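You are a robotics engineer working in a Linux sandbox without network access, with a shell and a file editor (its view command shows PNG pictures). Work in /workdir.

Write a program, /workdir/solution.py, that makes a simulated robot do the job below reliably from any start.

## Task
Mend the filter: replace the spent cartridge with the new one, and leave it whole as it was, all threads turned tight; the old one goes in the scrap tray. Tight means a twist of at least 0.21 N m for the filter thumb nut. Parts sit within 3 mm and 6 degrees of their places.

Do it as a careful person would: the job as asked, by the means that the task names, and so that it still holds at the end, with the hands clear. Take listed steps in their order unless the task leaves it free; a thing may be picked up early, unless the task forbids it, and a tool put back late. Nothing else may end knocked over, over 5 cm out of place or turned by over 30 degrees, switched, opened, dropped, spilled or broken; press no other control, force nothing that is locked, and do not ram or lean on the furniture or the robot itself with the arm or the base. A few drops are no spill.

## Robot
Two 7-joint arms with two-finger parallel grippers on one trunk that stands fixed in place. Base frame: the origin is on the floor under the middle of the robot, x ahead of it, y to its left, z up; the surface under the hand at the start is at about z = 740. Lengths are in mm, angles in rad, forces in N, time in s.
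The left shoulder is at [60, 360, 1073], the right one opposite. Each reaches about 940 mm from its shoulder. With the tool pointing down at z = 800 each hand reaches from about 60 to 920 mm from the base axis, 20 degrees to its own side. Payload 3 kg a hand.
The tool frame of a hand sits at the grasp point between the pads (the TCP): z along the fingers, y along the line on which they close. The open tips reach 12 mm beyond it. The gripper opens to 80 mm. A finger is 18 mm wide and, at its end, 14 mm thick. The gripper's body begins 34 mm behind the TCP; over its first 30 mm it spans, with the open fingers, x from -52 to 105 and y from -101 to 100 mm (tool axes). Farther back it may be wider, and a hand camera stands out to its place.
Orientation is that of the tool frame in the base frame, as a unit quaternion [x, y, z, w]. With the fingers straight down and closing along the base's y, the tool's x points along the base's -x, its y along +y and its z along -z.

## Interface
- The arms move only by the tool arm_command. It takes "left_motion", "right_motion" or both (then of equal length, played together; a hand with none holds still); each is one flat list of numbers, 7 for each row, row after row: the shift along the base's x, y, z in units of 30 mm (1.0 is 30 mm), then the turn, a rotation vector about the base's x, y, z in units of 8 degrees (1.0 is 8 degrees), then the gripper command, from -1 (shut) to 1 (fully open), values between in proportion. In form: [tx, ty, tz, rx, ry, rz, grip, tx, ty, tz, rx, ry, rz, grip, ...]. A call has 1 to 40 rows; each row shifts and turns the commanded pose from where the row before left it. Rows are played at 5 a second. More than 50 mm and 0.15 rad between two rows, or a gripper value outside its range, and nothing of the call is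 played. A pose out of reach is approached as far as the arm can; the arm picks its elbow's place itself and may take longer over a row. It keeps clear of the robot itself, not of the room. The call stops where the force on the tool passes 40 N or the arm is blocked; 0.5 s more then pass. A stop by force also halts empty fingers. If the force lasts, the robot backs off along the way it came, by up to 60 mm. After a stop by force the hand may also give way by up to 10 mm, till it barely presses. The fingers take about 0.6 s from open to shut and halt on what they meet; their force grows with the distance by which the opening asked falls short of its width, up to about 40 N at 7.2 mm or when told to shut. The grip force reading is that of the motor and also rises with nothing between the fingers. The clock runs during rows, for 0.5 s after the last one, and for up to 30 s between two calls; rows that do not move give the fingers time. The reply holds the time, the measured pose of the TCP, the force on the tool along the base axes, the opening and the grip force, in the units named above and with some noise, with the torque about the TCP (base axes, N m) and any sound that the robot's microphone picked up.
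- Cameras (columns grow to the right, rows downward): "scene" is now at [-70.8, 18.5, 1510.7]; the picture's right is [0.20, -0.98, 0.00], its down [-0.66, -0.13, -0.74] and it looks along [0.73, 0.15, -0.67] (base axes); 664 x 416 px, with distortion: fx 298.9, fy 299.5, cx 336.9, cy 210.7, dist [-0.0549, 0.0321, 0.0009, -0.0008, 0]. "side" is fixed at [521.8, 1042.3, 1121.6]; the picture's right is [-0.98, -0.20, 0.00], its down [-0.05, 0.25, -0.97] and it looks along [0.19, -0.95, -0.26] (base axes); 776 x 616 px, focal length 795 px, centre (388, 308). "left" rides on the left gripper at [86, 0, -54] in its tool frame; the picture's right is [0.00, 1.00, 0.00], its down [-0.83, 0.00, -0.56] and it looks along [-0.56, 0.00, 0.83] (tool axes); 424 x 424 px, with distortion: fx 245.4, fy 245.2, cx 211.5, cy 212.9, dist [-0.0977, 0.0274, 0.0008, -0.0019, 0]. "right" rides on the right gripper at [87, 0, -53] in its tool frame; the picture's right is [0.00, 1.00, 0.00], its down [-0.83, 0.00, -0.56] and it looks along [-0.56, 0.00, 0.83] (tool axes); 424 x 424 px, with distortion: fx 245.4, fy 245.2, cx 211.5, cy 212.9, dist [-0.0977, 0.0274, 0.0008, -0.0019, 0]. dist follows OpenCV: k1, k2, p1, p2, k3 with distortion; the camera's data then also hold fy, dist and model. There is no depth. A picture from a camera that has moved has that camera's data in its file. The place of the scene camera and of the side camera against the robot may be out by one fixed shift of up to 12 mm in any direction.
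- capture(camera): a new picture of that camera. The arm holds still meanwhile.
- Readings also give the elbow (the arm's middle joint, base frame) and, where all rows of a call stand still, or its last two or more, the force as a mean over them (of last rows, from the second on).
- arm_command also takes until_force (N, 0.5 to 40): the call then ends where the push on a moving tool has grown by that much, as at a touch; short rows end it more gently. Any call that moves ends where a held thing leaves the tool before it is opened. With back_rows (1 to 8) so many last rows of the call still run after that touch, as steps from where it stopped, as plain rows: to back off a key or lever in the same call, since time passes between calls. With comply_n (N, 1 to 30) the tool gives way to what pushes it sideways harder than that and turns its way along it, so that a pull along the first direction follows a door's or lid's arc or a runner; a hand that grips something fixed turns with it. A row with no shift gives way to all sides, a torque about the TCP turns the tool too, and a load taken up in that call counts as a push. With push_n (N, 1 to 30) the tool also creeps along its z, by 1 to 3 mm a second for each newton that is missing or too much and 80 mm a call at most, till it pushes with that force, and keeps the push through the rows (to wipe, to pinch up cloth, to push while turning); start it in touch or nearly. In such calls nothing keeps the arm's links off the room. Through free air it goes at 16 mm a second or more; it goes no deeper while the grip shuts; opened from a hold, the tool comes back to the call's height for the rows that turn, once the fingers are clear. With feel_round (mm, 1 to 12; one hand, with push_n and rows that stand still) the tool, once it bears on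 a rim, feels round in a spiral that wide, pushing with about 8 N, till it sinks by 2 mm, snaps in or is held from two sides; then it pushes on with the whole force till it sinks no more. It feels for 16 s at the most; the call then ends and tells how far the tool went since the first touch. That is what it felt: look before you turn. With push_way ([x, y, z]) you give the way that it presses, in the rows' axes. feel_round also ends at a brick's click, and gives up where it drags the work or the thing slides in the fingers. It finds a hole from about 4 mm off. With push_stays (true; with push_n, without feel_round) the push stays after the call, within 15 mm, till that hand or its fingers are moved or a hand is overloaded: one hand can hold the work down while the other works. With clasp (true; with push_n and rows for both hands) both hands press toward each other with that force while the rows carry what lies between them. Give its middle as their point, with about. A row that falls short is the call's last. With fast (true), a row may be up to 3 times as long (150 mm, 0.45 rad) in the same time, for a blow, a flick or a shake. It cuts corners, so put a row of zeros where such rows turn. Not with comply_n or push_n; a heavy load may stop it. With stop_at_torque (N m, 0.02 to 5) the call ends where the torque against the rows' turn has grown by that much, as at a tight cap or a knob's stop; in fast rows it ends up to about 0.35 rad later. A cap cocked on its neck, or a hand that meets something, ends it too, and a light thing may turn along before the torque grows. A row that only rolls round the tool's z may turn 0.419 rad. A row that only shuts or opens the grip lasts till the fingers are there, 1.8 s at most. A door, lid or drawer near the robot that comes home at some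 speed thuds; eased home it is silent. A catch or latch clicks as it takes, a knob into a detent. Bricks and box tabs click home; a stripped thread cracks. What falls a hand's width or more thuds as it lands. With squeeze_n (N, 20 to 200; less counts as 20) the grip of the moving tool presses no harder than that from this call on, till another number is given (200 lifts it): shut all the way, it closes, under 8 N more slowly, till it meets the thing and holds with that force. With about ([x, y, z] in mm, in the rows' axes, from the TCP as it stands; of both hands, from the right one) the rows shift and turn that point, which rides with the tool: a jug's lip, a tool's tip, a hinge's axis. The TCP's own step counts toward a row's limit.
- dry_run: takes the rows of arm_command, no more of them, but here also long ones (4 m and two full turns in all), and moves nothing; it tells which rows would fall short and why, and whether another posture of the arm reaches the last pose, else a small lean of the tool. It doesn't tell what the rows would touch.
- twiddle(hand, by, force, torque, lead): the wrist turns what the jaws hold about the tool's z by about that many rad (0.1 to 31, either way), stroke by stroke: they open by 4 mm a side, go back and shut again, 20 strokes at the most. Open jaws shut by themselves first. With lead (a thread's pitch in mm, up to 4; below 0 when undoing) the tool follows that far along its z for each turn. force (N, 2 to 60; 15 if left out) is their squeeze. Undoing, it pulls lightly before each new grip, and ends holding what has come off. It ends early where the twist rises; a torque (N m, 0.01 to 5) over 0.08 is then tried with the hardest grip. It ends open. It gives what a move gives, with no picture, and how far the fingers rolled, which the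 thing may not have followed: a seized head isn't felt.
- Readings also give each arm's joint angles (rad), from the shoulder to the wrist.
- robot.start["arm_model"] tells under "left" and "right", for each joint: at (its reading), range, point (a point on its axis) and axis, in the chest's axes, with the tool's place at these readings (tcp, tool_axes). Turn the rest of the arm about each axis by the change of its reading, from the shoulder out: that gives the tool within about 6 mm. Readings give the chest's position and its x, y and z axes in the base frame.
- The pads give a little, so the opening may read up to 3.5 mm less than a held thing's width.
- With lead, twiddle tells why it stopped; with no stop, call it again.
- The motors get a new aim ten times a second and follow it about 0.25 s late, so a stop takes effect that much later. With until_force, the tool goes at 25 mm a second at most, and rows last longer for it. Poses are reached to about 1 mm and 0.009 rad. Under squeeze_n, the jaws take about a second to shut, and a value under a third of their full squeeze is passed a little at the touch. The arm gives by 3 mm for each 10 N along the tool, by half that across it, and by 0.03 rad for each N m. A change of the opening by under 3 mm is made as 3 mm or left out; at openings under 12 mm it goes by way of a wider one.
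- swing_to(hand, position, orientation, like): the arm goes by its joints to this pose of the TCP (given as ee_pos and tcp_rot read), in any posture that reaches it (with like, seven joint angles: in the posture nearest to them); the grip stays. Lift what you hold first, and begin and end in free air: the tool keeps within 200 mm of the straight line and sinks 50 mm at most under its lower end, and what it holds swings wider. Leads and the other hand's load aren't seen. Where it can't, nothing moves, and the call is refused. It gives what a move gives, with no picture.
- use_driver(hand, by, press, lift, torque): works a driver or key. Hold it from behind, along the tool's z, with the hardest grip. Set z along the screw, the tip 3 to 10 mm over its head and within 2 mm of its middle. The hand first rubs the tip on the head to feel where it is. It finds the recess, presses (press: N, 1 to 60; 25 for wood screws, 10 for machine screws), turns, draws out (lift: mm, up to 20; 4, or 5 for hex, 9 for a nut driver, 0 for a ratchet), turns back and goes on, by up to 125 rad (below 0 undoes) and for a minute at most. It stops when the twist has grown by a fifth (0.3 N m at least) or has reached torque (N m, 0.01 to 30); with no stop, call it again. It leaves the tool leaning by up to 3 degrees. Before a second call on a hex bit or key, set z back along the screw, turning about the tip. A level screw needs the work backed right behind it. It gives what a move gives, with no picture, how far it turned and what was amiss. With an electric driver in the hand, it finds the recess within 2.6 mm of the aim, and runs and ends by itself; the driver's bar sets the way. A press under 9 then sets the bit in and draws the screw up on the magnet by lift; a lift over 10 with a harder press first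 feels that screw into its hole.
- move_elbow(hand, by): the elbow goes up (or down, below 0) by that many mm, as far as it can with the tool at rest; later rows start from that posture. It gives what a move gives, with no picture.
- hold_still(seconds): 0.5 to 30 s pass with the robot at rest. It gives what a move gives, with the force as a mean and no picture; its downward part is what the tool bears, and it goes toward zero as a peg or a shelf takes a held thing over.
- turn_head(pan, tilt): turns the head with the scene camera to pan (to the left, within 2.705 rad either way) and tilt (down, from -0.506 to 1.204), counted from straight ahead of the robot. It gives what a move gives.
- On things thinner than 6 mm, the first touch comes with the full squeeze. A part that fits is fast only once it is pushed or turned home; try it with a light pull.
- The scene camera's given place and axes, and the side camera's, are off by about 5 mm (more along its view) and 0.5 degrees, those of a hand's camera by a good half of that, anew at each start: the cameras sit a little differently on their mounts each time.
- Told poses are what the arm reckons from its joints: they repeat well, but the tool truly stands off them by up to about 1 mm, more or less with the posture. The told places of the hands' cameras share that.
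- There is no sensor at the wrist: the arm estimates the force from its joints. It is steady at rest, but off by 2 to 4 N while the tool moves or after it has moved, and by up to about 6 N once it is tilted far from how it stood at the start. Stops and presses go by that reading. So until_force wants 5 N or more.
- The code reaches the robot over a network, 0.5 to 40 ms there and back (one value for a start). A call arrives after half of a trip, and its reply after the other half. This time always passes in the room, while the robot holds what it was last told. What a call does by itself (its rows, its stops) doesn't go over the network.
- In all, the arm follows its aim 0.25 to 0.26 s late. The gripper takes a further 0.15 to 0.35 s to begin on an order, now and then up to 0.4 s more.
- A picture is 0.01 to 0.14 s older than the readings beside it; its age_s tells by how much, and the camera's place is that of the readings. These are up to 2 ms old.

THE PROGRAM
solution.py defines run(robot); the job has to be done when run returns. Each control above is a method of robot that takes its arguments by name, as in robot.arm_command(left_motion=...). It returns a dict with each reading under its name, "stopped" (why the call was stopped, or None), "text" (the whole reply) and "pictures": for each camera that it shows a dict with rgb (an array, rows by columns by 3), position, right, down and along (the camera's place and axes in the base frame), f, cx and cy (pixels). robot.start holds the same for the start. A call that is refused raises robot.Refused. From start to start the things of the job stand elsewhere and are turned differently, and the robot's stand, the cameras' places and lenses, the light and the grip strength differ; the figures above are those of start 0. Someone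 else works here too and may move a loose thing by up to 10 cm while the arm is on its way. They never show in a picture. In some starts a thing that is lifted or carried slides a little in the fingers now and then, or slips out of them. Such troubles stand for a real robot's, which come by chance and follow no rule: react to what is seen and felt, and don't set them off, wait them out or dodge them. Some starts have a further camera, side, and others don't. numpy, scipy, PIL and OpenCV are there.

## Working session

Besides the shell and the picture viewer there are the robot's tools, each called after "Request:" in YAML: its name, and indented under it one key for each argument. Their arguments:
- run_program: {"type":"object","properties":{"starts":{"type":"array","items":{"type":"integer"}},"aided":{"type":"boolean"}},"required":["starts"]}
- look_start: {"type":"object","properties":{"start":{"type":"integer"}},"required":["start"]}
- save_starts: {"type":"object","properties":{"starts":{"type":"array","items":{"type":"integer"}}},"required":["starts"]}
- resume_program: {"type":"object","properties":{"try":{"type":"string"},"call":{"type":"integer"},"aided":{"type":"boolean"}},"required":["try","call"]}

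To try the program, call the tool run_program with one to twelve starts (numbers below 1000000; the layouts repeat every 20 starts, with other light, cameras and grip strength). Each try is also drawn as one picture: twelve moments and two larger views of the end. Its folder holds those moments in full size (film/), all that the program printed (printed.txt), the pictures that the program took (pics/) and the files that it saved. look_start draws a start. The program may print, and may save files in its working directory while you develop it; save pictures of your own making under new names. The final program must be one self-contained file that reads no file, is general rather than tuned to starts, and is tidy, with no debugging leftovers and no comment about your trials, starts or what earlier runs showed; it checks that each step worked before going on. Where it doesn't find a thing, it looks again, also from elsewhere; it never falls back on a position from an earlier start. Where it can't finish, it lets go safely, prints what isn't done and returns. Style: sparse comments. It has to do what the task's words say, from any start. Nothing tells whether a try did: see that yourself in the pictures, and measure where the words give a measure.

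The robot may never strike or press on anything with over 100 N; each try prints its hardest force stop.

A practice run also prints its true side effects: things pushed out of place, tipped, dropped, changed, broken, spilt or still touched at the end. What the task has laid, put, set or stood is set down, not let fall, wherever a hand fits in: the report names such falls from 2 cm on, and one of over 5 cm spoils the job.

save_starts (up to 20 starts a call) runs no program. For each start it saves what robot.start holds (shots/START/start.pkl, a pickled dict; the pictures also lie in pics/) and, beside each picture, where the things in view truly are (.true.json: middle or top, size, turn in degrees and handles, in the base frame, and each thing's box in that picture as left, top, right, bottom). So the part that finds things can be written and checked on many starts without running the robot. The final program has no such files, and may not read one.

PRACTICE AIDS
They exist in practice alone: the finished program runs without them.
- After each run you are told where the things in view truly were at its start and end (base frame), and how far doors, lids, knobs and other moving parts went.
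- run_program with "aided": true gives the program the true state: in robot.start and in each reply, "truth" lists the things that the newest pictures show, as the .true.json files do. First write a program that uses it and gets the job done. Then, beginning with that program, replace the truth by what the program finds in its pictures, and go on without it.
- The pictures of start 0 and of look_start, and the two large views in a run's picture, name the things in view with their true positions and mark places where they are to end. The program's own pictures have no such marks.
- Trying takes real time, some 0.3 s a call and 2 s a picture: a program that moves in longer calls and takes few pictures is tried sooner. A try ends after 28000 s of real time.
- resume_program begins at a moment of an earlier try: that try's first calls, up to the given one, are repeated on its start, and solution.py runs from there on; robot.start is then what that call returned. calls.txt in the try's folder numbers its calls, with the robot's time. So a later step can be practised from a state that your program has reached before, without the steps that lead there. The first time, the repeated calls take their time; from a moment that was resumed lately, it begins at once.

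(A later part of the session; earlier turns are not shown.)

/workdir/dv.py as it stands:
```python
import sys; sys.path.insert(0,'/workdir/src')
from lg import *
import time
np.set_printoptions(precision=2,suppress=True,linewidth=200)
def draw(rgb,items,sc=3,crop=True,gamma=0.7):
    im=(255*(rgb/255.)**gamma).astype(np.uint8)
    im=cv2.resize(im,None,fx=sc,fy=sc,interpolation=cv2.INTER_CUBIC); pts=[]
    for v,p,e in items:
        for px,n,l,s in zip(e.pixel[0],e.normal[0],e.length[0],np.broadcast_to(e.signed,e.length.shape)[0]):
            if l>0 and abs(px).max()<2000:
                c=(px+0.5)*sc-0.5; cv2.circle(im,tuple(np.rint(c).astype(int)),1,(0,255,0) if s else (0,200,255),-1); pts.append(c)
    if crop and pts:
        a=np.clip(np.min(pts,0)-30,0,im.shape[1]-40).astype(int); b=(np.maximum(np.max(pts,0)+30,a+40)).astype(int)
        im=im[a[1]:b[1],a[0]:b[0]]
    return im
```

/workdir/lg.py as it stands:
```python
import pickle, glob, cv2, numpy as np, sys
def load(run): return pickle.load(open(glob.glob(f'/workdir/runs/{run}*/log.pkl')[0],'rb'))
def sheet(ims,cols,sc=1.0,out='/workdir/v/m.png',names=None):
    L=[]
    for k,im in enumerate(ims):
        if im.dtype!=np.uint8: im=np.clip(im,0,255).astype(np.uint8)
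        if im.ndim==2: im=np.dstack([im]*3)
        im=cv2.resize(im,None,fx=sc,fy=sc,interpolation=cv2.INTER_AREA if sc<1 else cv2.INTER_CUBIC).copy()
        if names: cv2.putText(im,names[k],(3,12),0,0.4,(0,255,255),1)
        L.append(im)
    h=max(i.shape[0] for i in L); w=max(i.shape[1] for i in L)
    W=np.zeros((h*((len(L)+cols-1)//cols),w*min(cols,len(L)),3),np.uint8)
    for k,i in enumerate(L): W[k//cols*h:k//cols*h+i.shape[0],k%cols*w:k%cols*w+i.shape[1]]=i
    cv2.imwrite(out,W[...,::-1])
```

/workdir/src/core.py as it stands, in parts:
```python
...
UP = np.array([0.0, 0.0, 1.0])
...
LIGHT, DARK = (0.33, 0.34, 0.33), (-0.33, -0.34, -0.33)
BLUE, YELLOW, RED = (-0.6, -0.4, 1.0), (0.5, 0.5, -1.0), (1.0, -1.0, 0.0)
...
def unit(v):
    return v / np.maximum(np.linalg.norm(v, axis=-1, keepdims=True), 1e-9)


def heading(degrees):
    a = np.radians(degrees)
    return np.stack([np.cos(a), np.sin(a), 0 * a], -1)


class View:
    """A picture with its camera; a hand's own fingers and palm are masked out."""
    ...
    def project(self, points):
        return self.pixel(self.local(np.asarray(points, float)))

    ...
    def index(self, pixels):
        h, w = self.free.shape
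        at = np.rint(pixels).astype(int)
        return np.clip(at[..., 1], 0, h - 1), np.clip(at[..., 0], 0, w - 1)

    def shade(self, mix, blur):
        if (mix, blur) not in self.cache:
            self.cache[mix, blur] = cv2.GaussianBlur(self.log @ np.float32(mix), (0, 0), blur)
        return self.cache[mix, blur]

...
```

View /workdir/v/m.png

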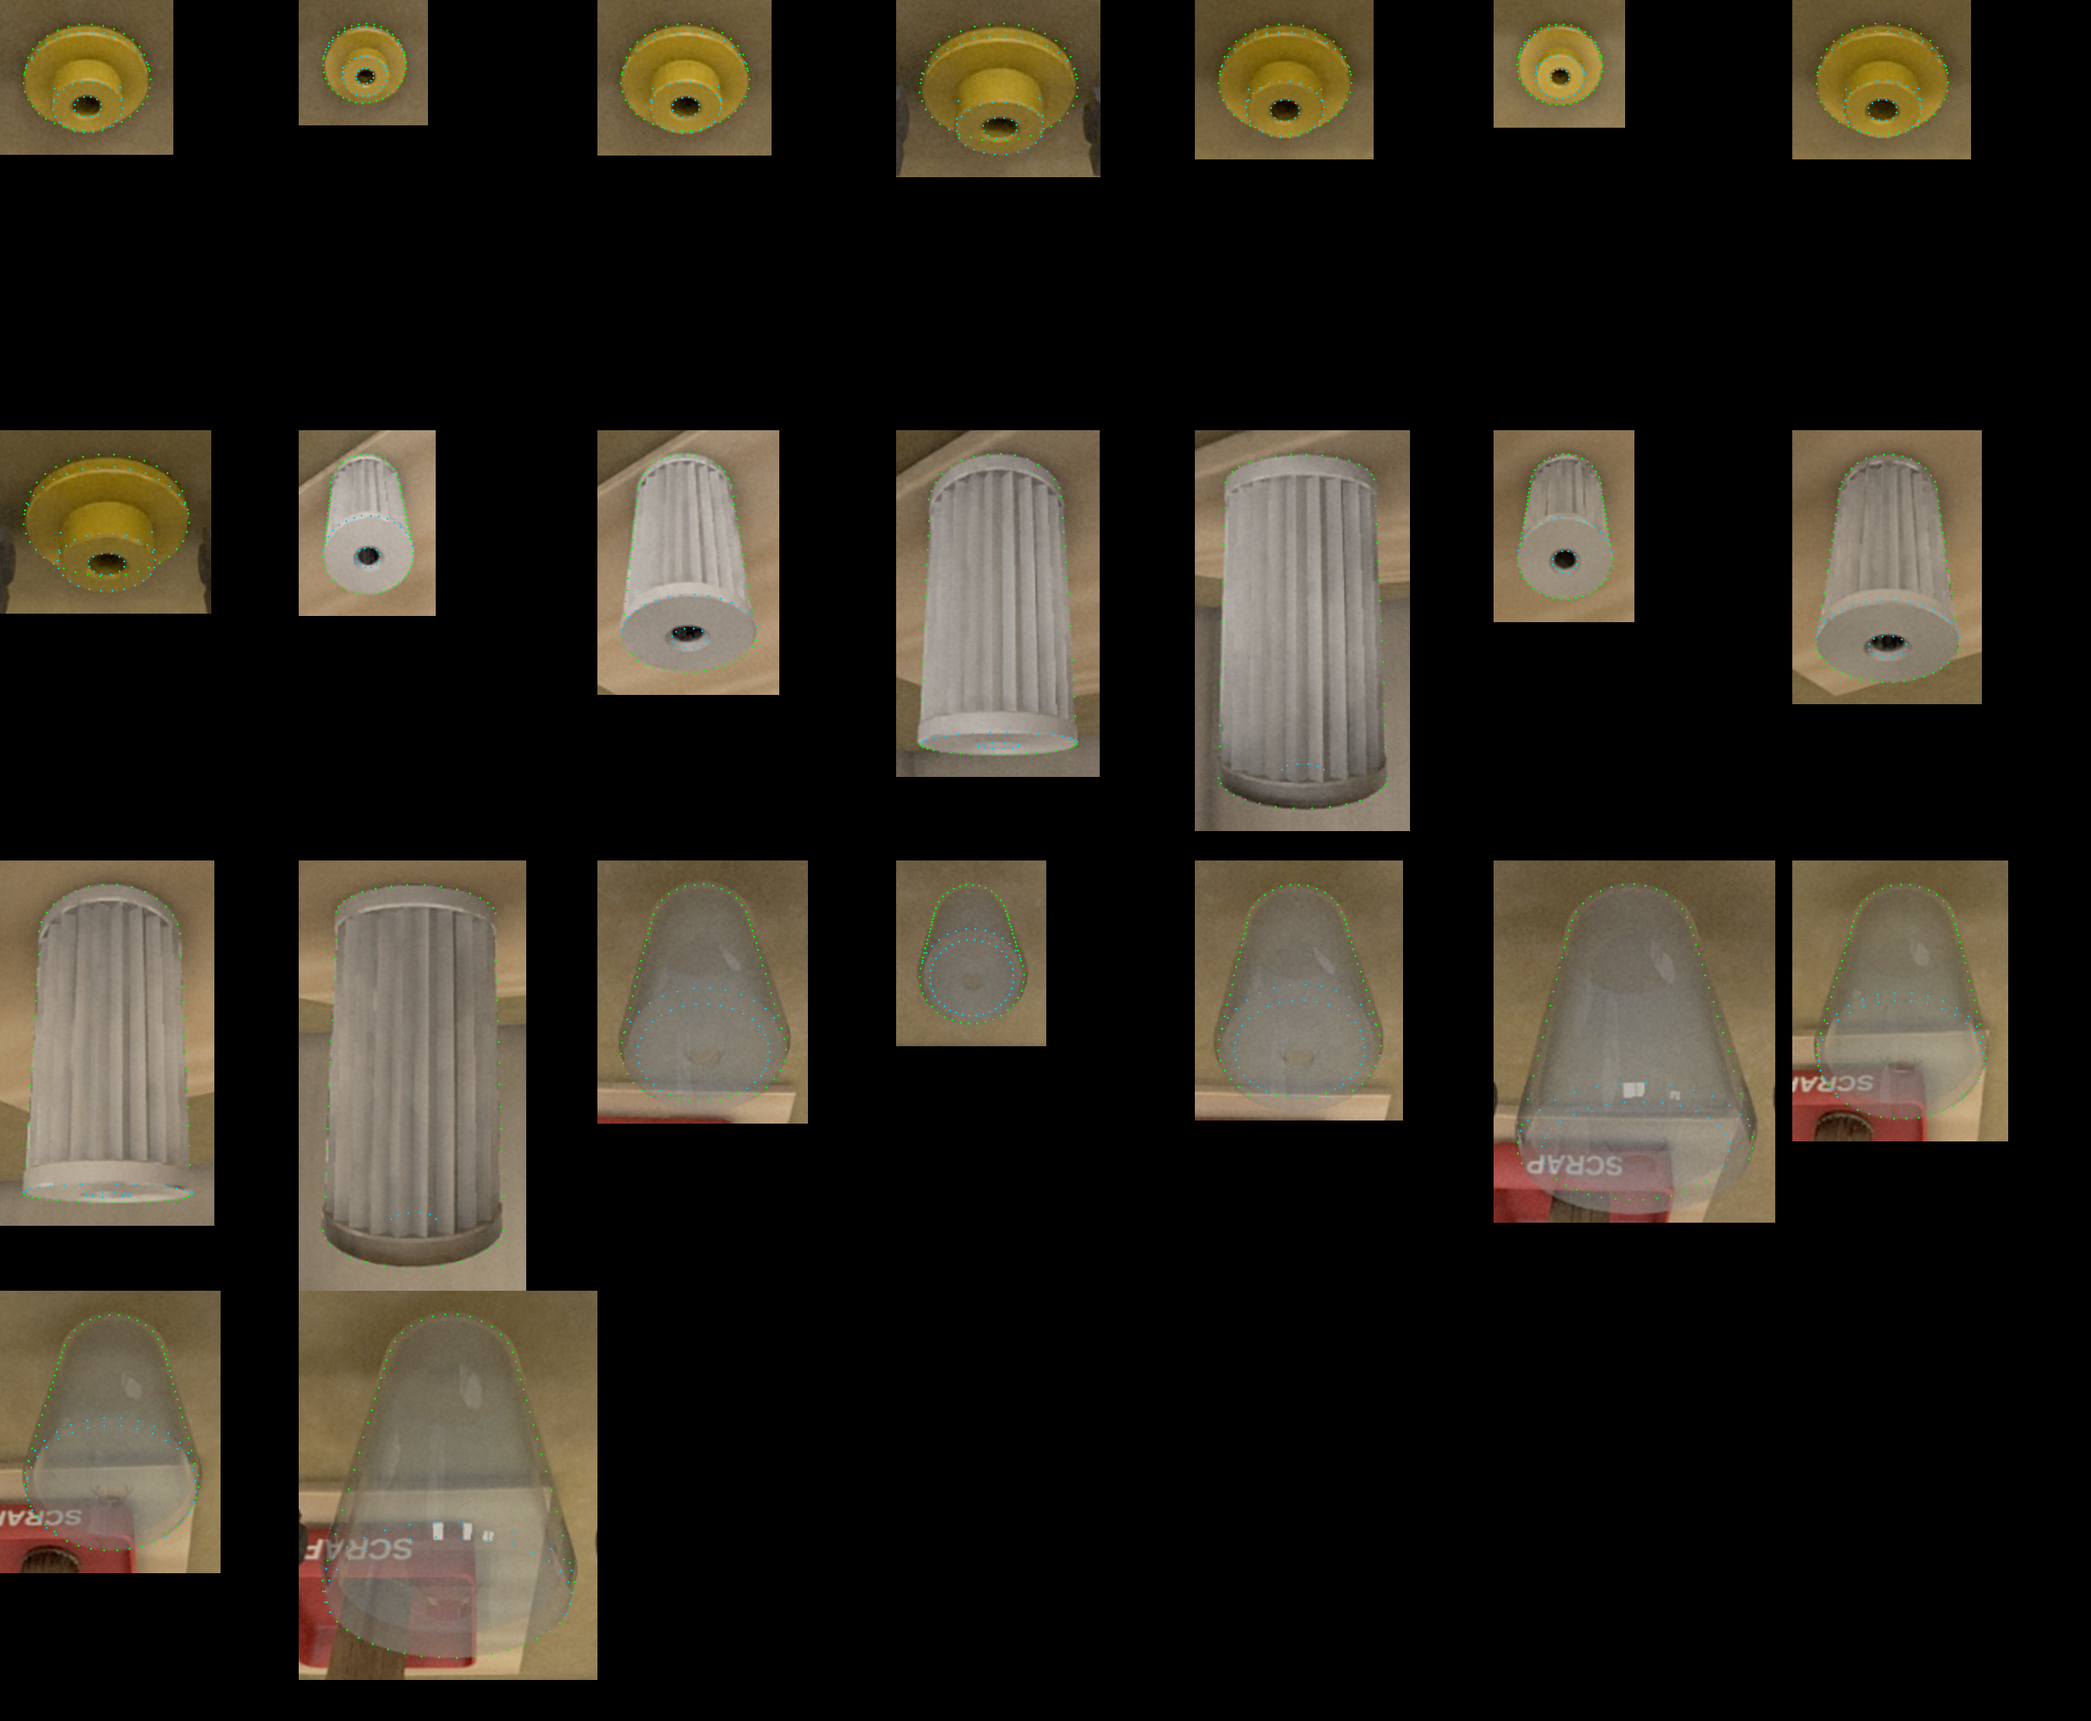

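```bash
cd /workdir; cat > t4.py <<'EOF'
from dv import *
from core import *
ims=[];names=[]
for run in ('005_start0','006_start2','006_start3','006_start4'):
    L=load(run)
    for i,e in enumerate(L):
        if (e['tag'].startswith('slip') and 'scene' not in e['tag']) or (run=='006_start2' and e['tag'].endswith('bowl') and e['all']['filter bowl']['tilt']>20 and e['tag'].startswith('far')):
            n=e['tag'].split(' ',1)[1]; print(run,i,e['tag'],e['all'][n]['centre'],e['all'][n]['tilt'],e['all'][n]['yaw'],e['all'][n]['size'])
            v=View(e['pic']); s=v.shade(BLUE,1.0)
            ims+=[(255*(e['pic']['rgb']/255.)**0.7),(s+0.9)*255]; names+=[run+' '+e['tag'],'']
sheet(ims,4,1.2,names=names)
EOF
python t4.py
```

```text
006_start2 48 far filter bowl [397.0, 329.0, 769.0] 90 -20.0 [58.0, 58.0, 97.0]
006_start3 17 slip filter bowl [375.0, 325.0, 769.0] 90 -168.0 [58.0, 58.0, 97.0]
006_start4 11 slip filter thumb nut [425.0, 135.0, 748.0] 0 -63.0 [29.0, 29.0, 16.0]
006_start4 22 slip filter bowl [640.0, 123.0, 863.0] 8 -80.0 [58.0, 58.0, 97.0]
```

View /workdir/v/m.png

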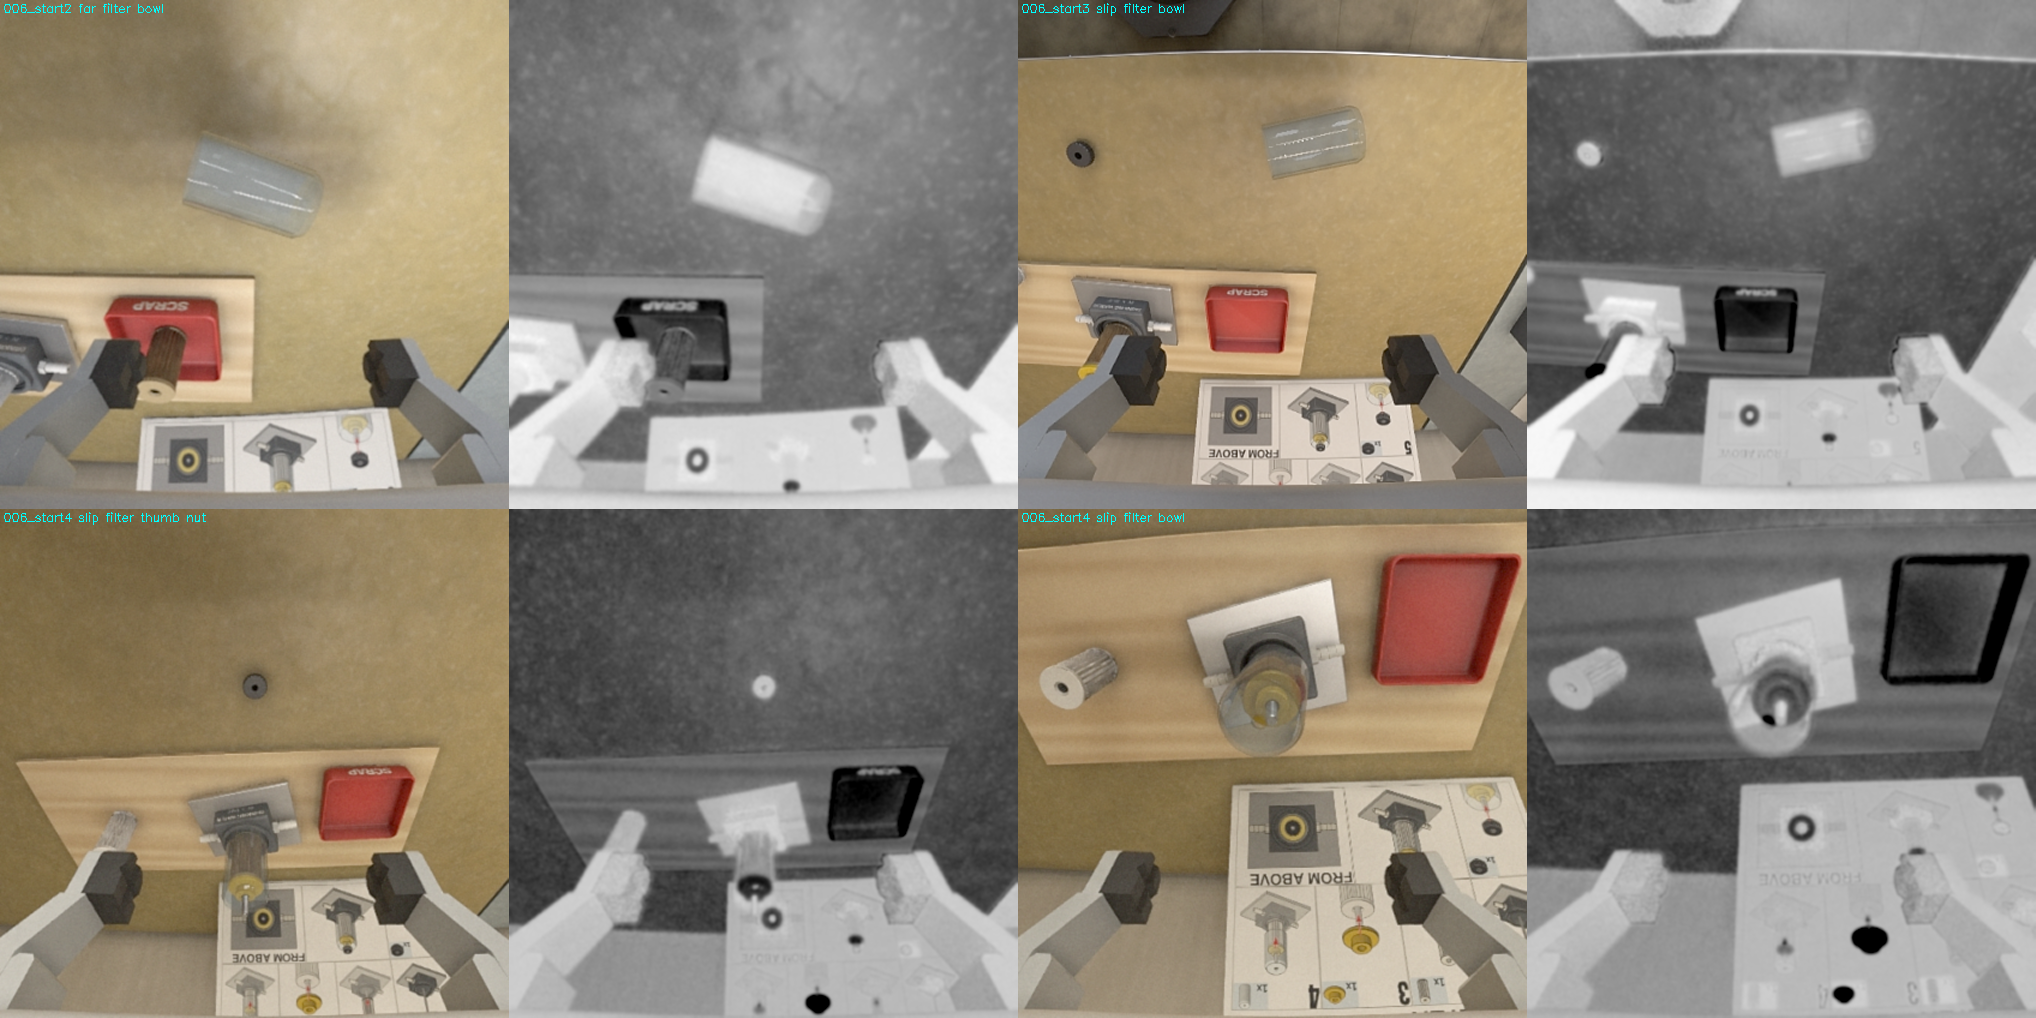

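```bash
cd /workdir; cat > t5.py <<'EOF'
from dv import *
from core import *
CAL=pickle.load(open('cal.pkl','rb'))
ims=[]
for run,i,hd in (('006_start2',48,70),('006_start3',17,102)):
    e=load(run)[i]; v=View(e['pic'],CAL[run][:6]); c=np.array(e['all']['filter bowl']['centre'])
    a=heading(hd); b=unit(np.cross(v.eye-c,a))
    u,w=np.meshgrid(np.arange(-65,65,0.15),np.arange(-45,45,0.15))
    P=c+u[...,None]*a+w[...,None]*b; px=v.project(P).astype(np.float32)
    for im in (e['pic']['rgb'],np.dstack([(v.shade(BLUE,0.5)+0.8)*290]*3)):
        r=np.clip(cv2.remap(im,px,None,cv2.INTER_CUBIC),0,255).astype(np.uint8).copy()
        for x in (-48.5,48.5,40,30): r[::6,int((x+65)/0.15)]=(255,0,0)
        for y in (-29,29,-26,26,0): r[int((y+45)/0.15),::6]=(255,0,0)
        ims.append(r)
sheet(ims,2)
EOF
python t5.py
```

```text
(no output)
```

View /workdir/v/m.png

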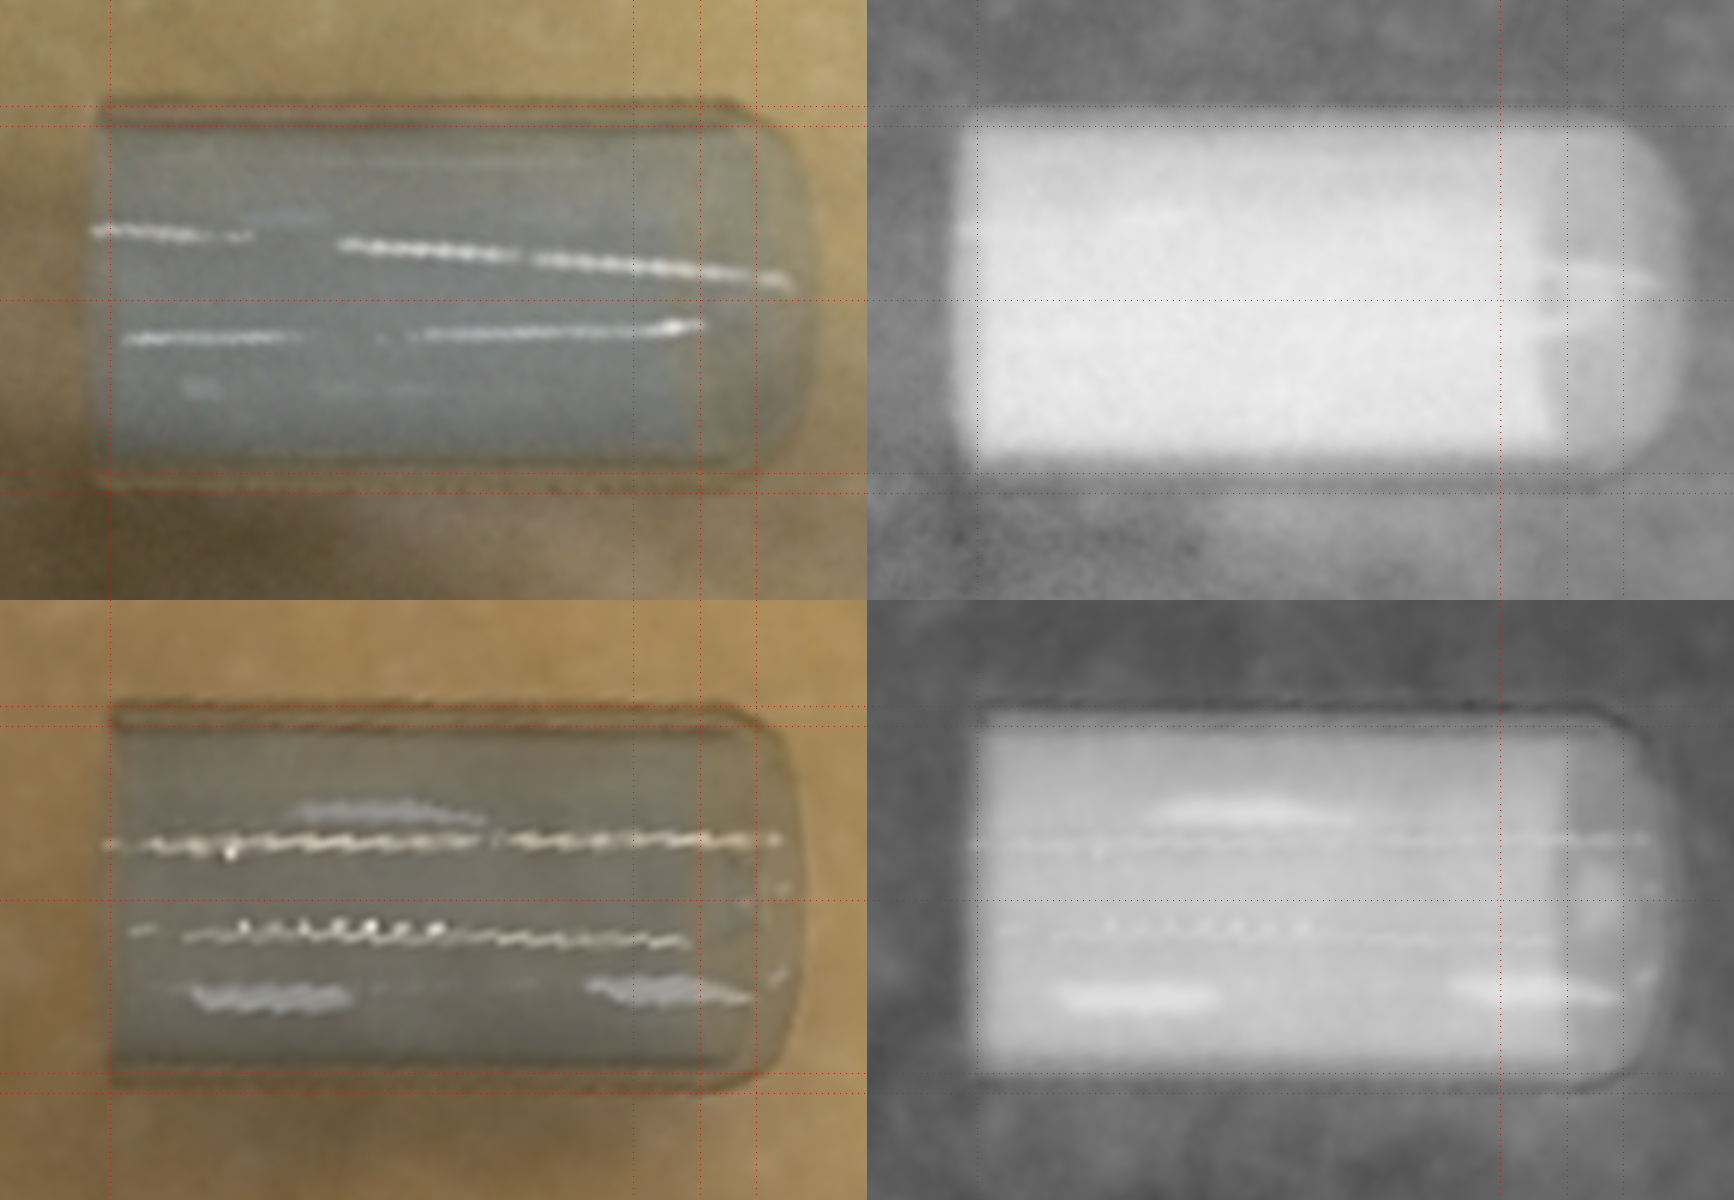

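```bash
cd /workdir; cat e.py | head -60; cat > t6.py <<'EOF'
from dv import *
from core import *
import json,glob
for i in range(20):
    T={}
    for f in glob.glob(f'shots/{i}/pics/*.true.json'):
        for t in json.load(open(f))['things']: T[t['name']]=t
    b=T['filter parts board']; c=np.array(b['centre']); far=heading(b['yaw']+90); left=heading(b['yaw']+180)
    rel=lambda n: (np.round([(np.array(T[n]['centre'])-c)@far,(np.array(T[n]['centre'])-c)@left]).astype(int).tolist(), round(T[n]['yaw']-b['yaw'])) if n in T else None
    print(i,c[:2],b['yaw'],'head',rel('filter head'),'tray',rel('scrap tray'),'new',rel('new cartridge'),'leaf',rel('water filter leaflet'),T.get('water filter leaflet',{}).get('size'),[k for k in T if k not in('filter head','scrap tray','new cartridge','filter parts board','scrap','filter bowl','filter thumb nut','pressure plate','spent cartridge','water filter leaflet')])
for run in ('006_start1','006_start2','006_start3','006_start4'):
    e=load(run)[-1]; print(e['all'].get('water filter leaflet'), e['all']['filter parts board']['centre'],e['all']['filter parts board']['yaw'])
EOF
python t6.py
```

```text
def run(robot):
    a=Arm(robot,'left'); a.w=0
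    def txt(): return [l[:150] for l in a.last['text'].split('\n') if not l.startswith(('left','right','chest','head','clock'))]
    def trial(P,R):
        for off in ((1.5,0),(0,-2),(-3,0),(2.8,2.8)):
            a.cap('x'); f=np.array(T['filter head']['centre']); d=np.array(T[P['n']]['centre'])-a.pos
            xy=f[:2]+off
            a.go([*xy,912+P['g']],R)
            while a.p[2] > P['seat'] + P['g'] - 4:
                if a.go([*xy, max(a.p[2] - 90, P['seat'] + P['g'] - 5)], step=2.5, until_force=7): break
            z=a.pos[2]-P['g']; print(P['n'],off,'inhand',d[:2].round(1),'foot',round(z,1),a.last['left_ft_force'])
            if z>(P['seat']+3 if P is not NUT else 899):
                t=a.last['clock']
                a.note(robot.arm_command(left_motion=[0,0,0,0,0,0,-1]*3,push_n=10,feel_round=5,push_way=[0,0,-1])); a.sync()
                print('   feel',round(a.last['clock']-t,1),'foot',round(a.pos[2]-P['g'],1),(a.pos[:2]-f[:2]).round(1),a.last['left_ft_force'],txt())
            a.cap('x'); t=T[P['n']]; print('   ',t['centre'],t['tilt'],(np.array(t['centre'])-a.pos).round(1),'head',f,T['filter head']['centre'])
            a.go([*a.p[:2],920+P['g']],step=10)
    def seat(P,yaw=0):
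        fit(a,P,yaw); a.jaws(P['open']); a.go([a.p[0], a.p[1], 945], step=15); a.go(a.p, ori()); a.cap('x')
    R=a.rot; trial(NEW,R); seat(NEW,-17)
    for P in (PLATE,BOWL,NUT):
        pick(a,P); f=T['filter head']['centre']; a.go([*f[:2],925+P['g']]); trial(P,ori()); seat(P)
0 [697. 126.] -85.0 head ([13, -14], 18) tray ([-41, 200], 0) new ([-78, -202], -7) leaf None None []Traceback (most recent call last):
  File "/workdir/t6.py", line 8, in <module>
    b=T['filter parts board']; c=np.array(b['centre']); far=heading(b['yaw']+90); left=heading(b['yaw']+180)
      ~^^^^^^^^^^^^^^^^^^^^^^
KeyError: 'filter parts board'
```

```bash
cd /workdir; sed -i "s/    b=T\['filter parts board'\]; c=/    if 'filter parts board' not in T: print(i,list(T)); continue\n    b=T['filter parts board']; c=/; s/e\['all'\]\['filter parts board'\]\['centre'\],e\['all'\]\['filter parts board'\]\['yaw'\]/e['all'].get('filter parts board')/" t6.py; python t6.py | cut -c1-420
```

```text
0 [697. 126.] -85.0 head ([13, -14], 18) tray ([-41, 200], 0) new ([-78, -202], -7) leaf None None []
1 ['filter head', 'new cartridge', 'pressure plate', 'filter bowl', 'filter thumb nut', 'spent cartridge', 'scrap', 'scrap tray']
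2 [627.  30.] -91.0 head ([-5, -10], -7) tray ([-41, 200], 0) new ([-27, -209], -78) leaf None None []
3 [675.  43.] -93.0 head ([-37, 8], -4) tray ([-42, 200], 0) new ([-109, -161], 15) leaf None None []
4 [645.  94.] -87.0 head ([-3, 31], 11) tray ([-40, 200], 0) new ([-9, -167], 222) leaf None None []
5 [730.  65.] -86.0 head ([-3, -2], 12) tray ([-41, 199], 0) new ([-107, -129], 1) leaf None None []
6 ['filter head', 'new cartridge', 'pressure plate', 'filter bowl', 'filter thumb nut', 'spent cartridge', 'scrap', 'scrap tray']
7 ['filter head', 'new cartridge', 'pressure plate', 'filter bowl', 'filter thumb nut', 'spent cartridge', 'scrap', 'scrap tray', 'water filter leaflet']
8 ['filter head', 'new cartridge', 'pressure plate', 'filter bowl', 'filter thumb nut', 'spent cartridge', 'scrap', 'scrap tray']
9 [649. -35.] -85.0 head ([27, 0], 4) tray ([-41, 199], 0) new ([-181, -74], 189) leaf None None []
10 ['filter head', 'new cartridge', 'pressure plate', 'filter bowl', 'filter thumb nut', 'spent cartridge', 'scrap', 'scrap tray']
11 ['filter head', 'new cartridge', 'pressure plate', 'filter bowl', 'filter thumb nut', 'spent cartridge', 'scrap', 'scrap tray']
12 [635. -85.] -93.0 head ([19, 17], -15) tray ([-39, 200], 0) new ([-108, -56], 136) leaf ([254, 253], 3) [420.0, 193.0, 265.0] []
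13 ['filter head', 'new cartridge', 'pressure plate', 'filter bowl', 'filter thumb nut', 'spent cartridge', 'scrap', 'scrap tray']
14 ['filter head', 'new cartridge', 'pressure plate', 'filter bowl', 'filter thumb nut', 'spent cartridge', 'scrap', 'scrap tray', 'label']
15 [638. -48.] -91.0 head ([6, 19], 13) tray ([-40, 200], 0) new ([-10, -162], -25) leaf ([253, 255], -1) [420.0, 193.0, 265.0] []
16 ['filter head', 'new cartridge', 'pressure plate', 'filter bowl', 'filter thumb nut', 'spent cartridge', 'scrap', 'scrap tray']
17 ['filter head', 'new cartridge', 'pressure plate', 'filter bowl', 'filter thumb nut', 'spent cartridge', 'scrap', 'scrap tray']
18 [642. -18.] -84.0 head ([13, 21], -4) tray ([-40, 199], 0) new ([-67, -227], 118) leaf None None []
19 ['filter head', 'new cartridge', 'pressure plate', 'filter bowl', 'filter thumb nut', 'spent cartridge', 'scrap', 'scrap tray']
{'name': 'water filter leaflet', 'centre': [902.0, 222.0, 873.0], 'size': [420.0, 193.0, 265.0], 'yaw': -93.0, 'tilt': 0, 'foot_top_z': [740.0, 1005.0]} {'name': 'filter parts board', 'centre': [649.0, 38.0, 744.0], 'size': [600.0, 250.0, 9.0], 'yaw': -91.0, 'tilt': 0, 'foot_top_z': [740.0, 749.0]}
{'name': 'water filter leaflet', 'centre': [902.0, 355.0, 873.0], 'size': [420.0, 193.0, 265.0], 'yaw': -85.0, 'tilt': 0, 'foot_top_z': [740.0, 1005.0]} {'name': 'filter parts board', 'centre': [627.0, 30.0, 744.0], 'size': [600.0, 250.0, 9.0], 'yaw': -91.0, 'tilt': 0, 'foot_top_z': [740.0, 749.0]}
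{'name': 'water filter leaflet', 'centre': [933.0, 348.0, 873.0], 'size': [420.0, 193.0, 265.0], 'yaw': -90.0, 'tilt': 0, 'foot_top_z': [740.0, 1005.0]} {'name': 'filter parts board', 'centre': [675.0, 43.0, 744.0], 'size': [600.0, 250.0, 9.0], 'yaw': -93.0, 'tilt': 0, 'foot_top_z': [740.0, 749.0]}
{'name': 'water filter leaflet', 'centre': [908.0, 281.0, 873.0], 'size': [420.0, 193.0, 265.0], 'yaw': -88.0, 'tilt': 0, 'foot_top_z': [740.0, 1005.0]} {'name': 'filter parts board', 'centre': [645.0, 95.0, 744.0], 'size': [600.0, 250.0, 9.0], 'yaw': -87.0, 'tilt': 0, 'foot_top_z': [740.0, 749.0]}
```

```bash
cd /workdir; cat > t7.py <<'EOF'
from dv import *
from core import *
CAL=pickle.load(open('cal.pkl','rb'))
def col(v,P):
    px=v.project(P); at=v.index(px)
    if not v.free[at].all(): return None
    return np.array([np.median(v.shade(m,1.0)[at]) for m in (LIGHT,BLUE,YELLOW,RED)])
from collections import defaultdict
for run in CAL:
    L=load(run); R=defaultdict(list)
    for e in L:
        if 'scene' in e['tag']: continue
        v=View(e['pic'],CAL[run][:6],e['w']); A=e['all']; h=np.array(A['filter head']['centre']); hd=heading(A['filter head']['yaw']); side=np.cross(UP,hd)
        near=unit((v.eye-h)*[1,1,0]); lat=np.cross(UP,near)
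        def add(k,P):
            c=col(v,np.array(P))
            if c is not None: R[k].append(c)
        t=e['tag']; h0=h*[1,1,0]
        if t in('far pressure plate','near pressure plate','far filter bowl','near filter bowl','rod','done new cartridge','done pressure plate','done filter bowl','end') and np.linalg.norm(e['p'][:2]-h[:2])<10:
            add('base',[h0+757*UP-side*52+hd*k for k in(-50,0,50)])
            add('wood',[h0+749*UP-side*78+hd*k for k in(-50,0,50)])
            add('flank '+t,[h0+z*UP+near*20+lat*k for z in(815,830,845) for k in (-6,0,6)])
            add('disc '+t,[h0+871*UP+near*17+lat*k for k in (-4,0,4)])
            add('tray',[np.array(A['scrap']['top'])+[-30,-30,0]])
        if t=='left filter thumb nut':
            c=np.array(A['filter thumb nut']['centre']); add('nut',[c+8*UP+heading(a)*9 for a in (0,90,180,270)]); add('table',[c-8*UP+heading(a)*50 for a in (90,180,270)])
        if t=='left filter bowl':
            c=np.array(A['filter bowl']['centre']); add('bowl',[c+k*UP for k in(-20,0,20)])
        if t=='far new cartridge':
            c=np.array(A['new cartridge']['centre']); add('newtop',[c+37*UP+heading(a)*14 for a in (0,90,180,270)]); add('newside',[c+k*UP for k in(-30,-25,-20)])
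        if t=='high pressure plate' and A['spent cartridge']['centre'][2]>820:
            c=np.array(A['spent cartridge']['centre']); add('oldtop',[c+37*UP+heading(a)*14 for a in (90,180,270)])
    print(run)
    for k in sorted(R): print('   %-28s'%k,np.mean(R[k],0),len(R[k]))
EOF
python t7.py > o.txt; python - <<'EOF'
import re,collections
D=collections.OrderedDict()
for l in open('/workdir/o.txt'):
    if l.startswith('   '): D.setdefault(l[:32].strip(),[]).append(re.sub(r'\s+',' ',l[32:].split(']')[0].strip('[ ')))
for k,v in D.items(): print('%-26s'%k,' | '.join(v))
EOF
```

```text
base                       5.05 -0.01 0.01 0.03 | 5.17 -0.05 0.05 0.06 | 5.57 -0. -0. 0. | 5.36 -0.13 0.12 0.08 | 5.23 -0.11 0.11 0.06
disc far filter bowl       4.57 -0.62 0.61 0.18 | 4.43 -0.58 0.56 0.17 | 4.83 -0.45 0.44 0.09 | 4.42 -0.54 0.52 0.15 | 4.42 -0.52 0.51 0.16
disc far pressure plate    4.83 -0.37 0.36 0.12 | 4.31 -1.3 1.27 0.26 | 4.73 -1.09 1.07 0.16 | 4.4 -1.32 1.29 0.27
disc near filter bowl      4.51 -0.55 0.53 0.18 | 4.31 -0.47 0.45 0.17 | 4.56 -0.38 0.38 0.08 | 4.41 -0.46 0.45 0.13 | 4.38 -0.48 0.47 0.16
disc near pressure plate   4.95 -0.34 0.33 0.12 | 3.96 -1.69 1.66 0.3 | 4.4 -1.33 1.31 0.19 | 4. -1.7 1.68 0.3
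flank far filter bowl      4.49 -0.28 0.27 0.16 | 4.27 -0.27 0.25 0.15 | 4.47 -0.27 0.26 0.13 | 4.04 -0.27 0.26 0.14 | 4.31 -0.38 0.36 0.17
flank far pressure plate   4.45 -0.49 0.46 0.24 | 4.16 -0.56 0.53 0.28 | 3.94 -0.51 0.49 0.26 | 4.2 -0.67 0.64 0.31
flank near filter bowl     4.48 -0.3 0.29 0.18 | 4.25 -0.27 0.25 0.15 | 4.34 -0.27 0.26 0.13 | 4.23 -0.22 0.21 0.12 | 4.26 -0.37 0.35 0.17
flank near pressure plate  4.5 -0.49 0.46 0.25 | 4.11 -0.6 0.57 0.3 | 4.01 -0.55 0.53 0.27 | 4.12 -0.68 0.65 0.31
newside                    5.18 -0.14 0.13 0.08 | 5.04 -0.1 0.09 0.06 | 4.98 -0.05 0.05 0.02 | 4.72 -0.19 0.18 0.09
newtop                     4.94 -0.11 0.1 0.06 | 5.04 -0.14 0.13 0.08 | 5.36 -0.03 0.02 0.01 | 4.77 -0.24 0.23 0.1
nut                        3.46 -0.09 0.08 0.06 | 3.5 -0.15 0.14 0.1 | 3.61 -0.08 0.08 0.03 | 3.43 -0.13 0.12 0.09 | 3.49 -0.23 0.21 0.12
oldtop                     4.28 -1.08 1.06 0.2 | 4.16 -0.54 0.51 0.23 | 4.55 -0.39 0.38 0.15 | 4.11 -0.62 0.6 0.24
table                      4.24 -0.6 0.58 0.2 | 4.17 -0.57 0.55 0.21 | 4.45 -0.47 0.45 0.16 | 4.31 -0.55 0.53 0.2 | 4.12 -0.63 0.61 0.21
tray                       4.01 -0.67 0.57 0.99 | 3.94 -0.69 0.59 1.01 | 4.58 -0.61 0.52 0.95 | 4.31 -0.78 0.68 1.05 | 4.21 -0.7 0.61 0.92
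wood                       4.67 -0.42 0.4 0.17 | 4.74 -0.39 0.37 0.19 | 5.19 -0.27 0.26 0.12 | 4.93 -0.43 0.41 0.2 | 4.77 -0.47 0.45 0.21
bowl                       4.52 -0.12 0.12 0.05 | 4.92 -0.19 0.19 0.02 | 4.61 -0.23 0.22 0.06
disc done filter bowl      4.47 -0.52 0.51 0.16 | 4.36 -0.54 0.52 0.16
disc done new cartridge    4.86 -0.12 0.12 0.07 | 5.2 -0.01 0.01 -0. | 4.7 -0.23 0.23 0.09
disc done pressure plate   4.13 -1.52 1.49 0.29 | 4.49 -1.29 1.27 0.17 | 3.94 -1.72 1.69 0.29
disc end                   4.32 -0.49 0.48 0.17 | 4.32 -0.49 0.48 0.15
disc rod                   3.93 -0.09 0.09 0.05 | 4.02 -0. 0. 0.02 | 3.54 -0.26 0.25 0.11
flank done filter bowl     4.75 -0.08 0.08 0.04 | 4.66 -0.17 0.17 0.05
flank done new cartridge   4.95 -0.1 0.1 0.06 | 4.88 -0.03 0.03 0.01 | 4.84 -0.19 0.18 0.08
flank done pressure plate  4.89 -0.11 0.1 0.06 | 4.82 -0.03 0.03 0.01 | 4.81 -0.19 0.19 0.07
flank end                  4.65 -0.08 0.08 0.04 | 4.66 -0.17 0.17 0.05
flank rod                  3.86 -0.04 0.03 0.05 | 4.51 0.06 -0.06 -0.03 | 3.78 -0.15 0.15 0.06
```

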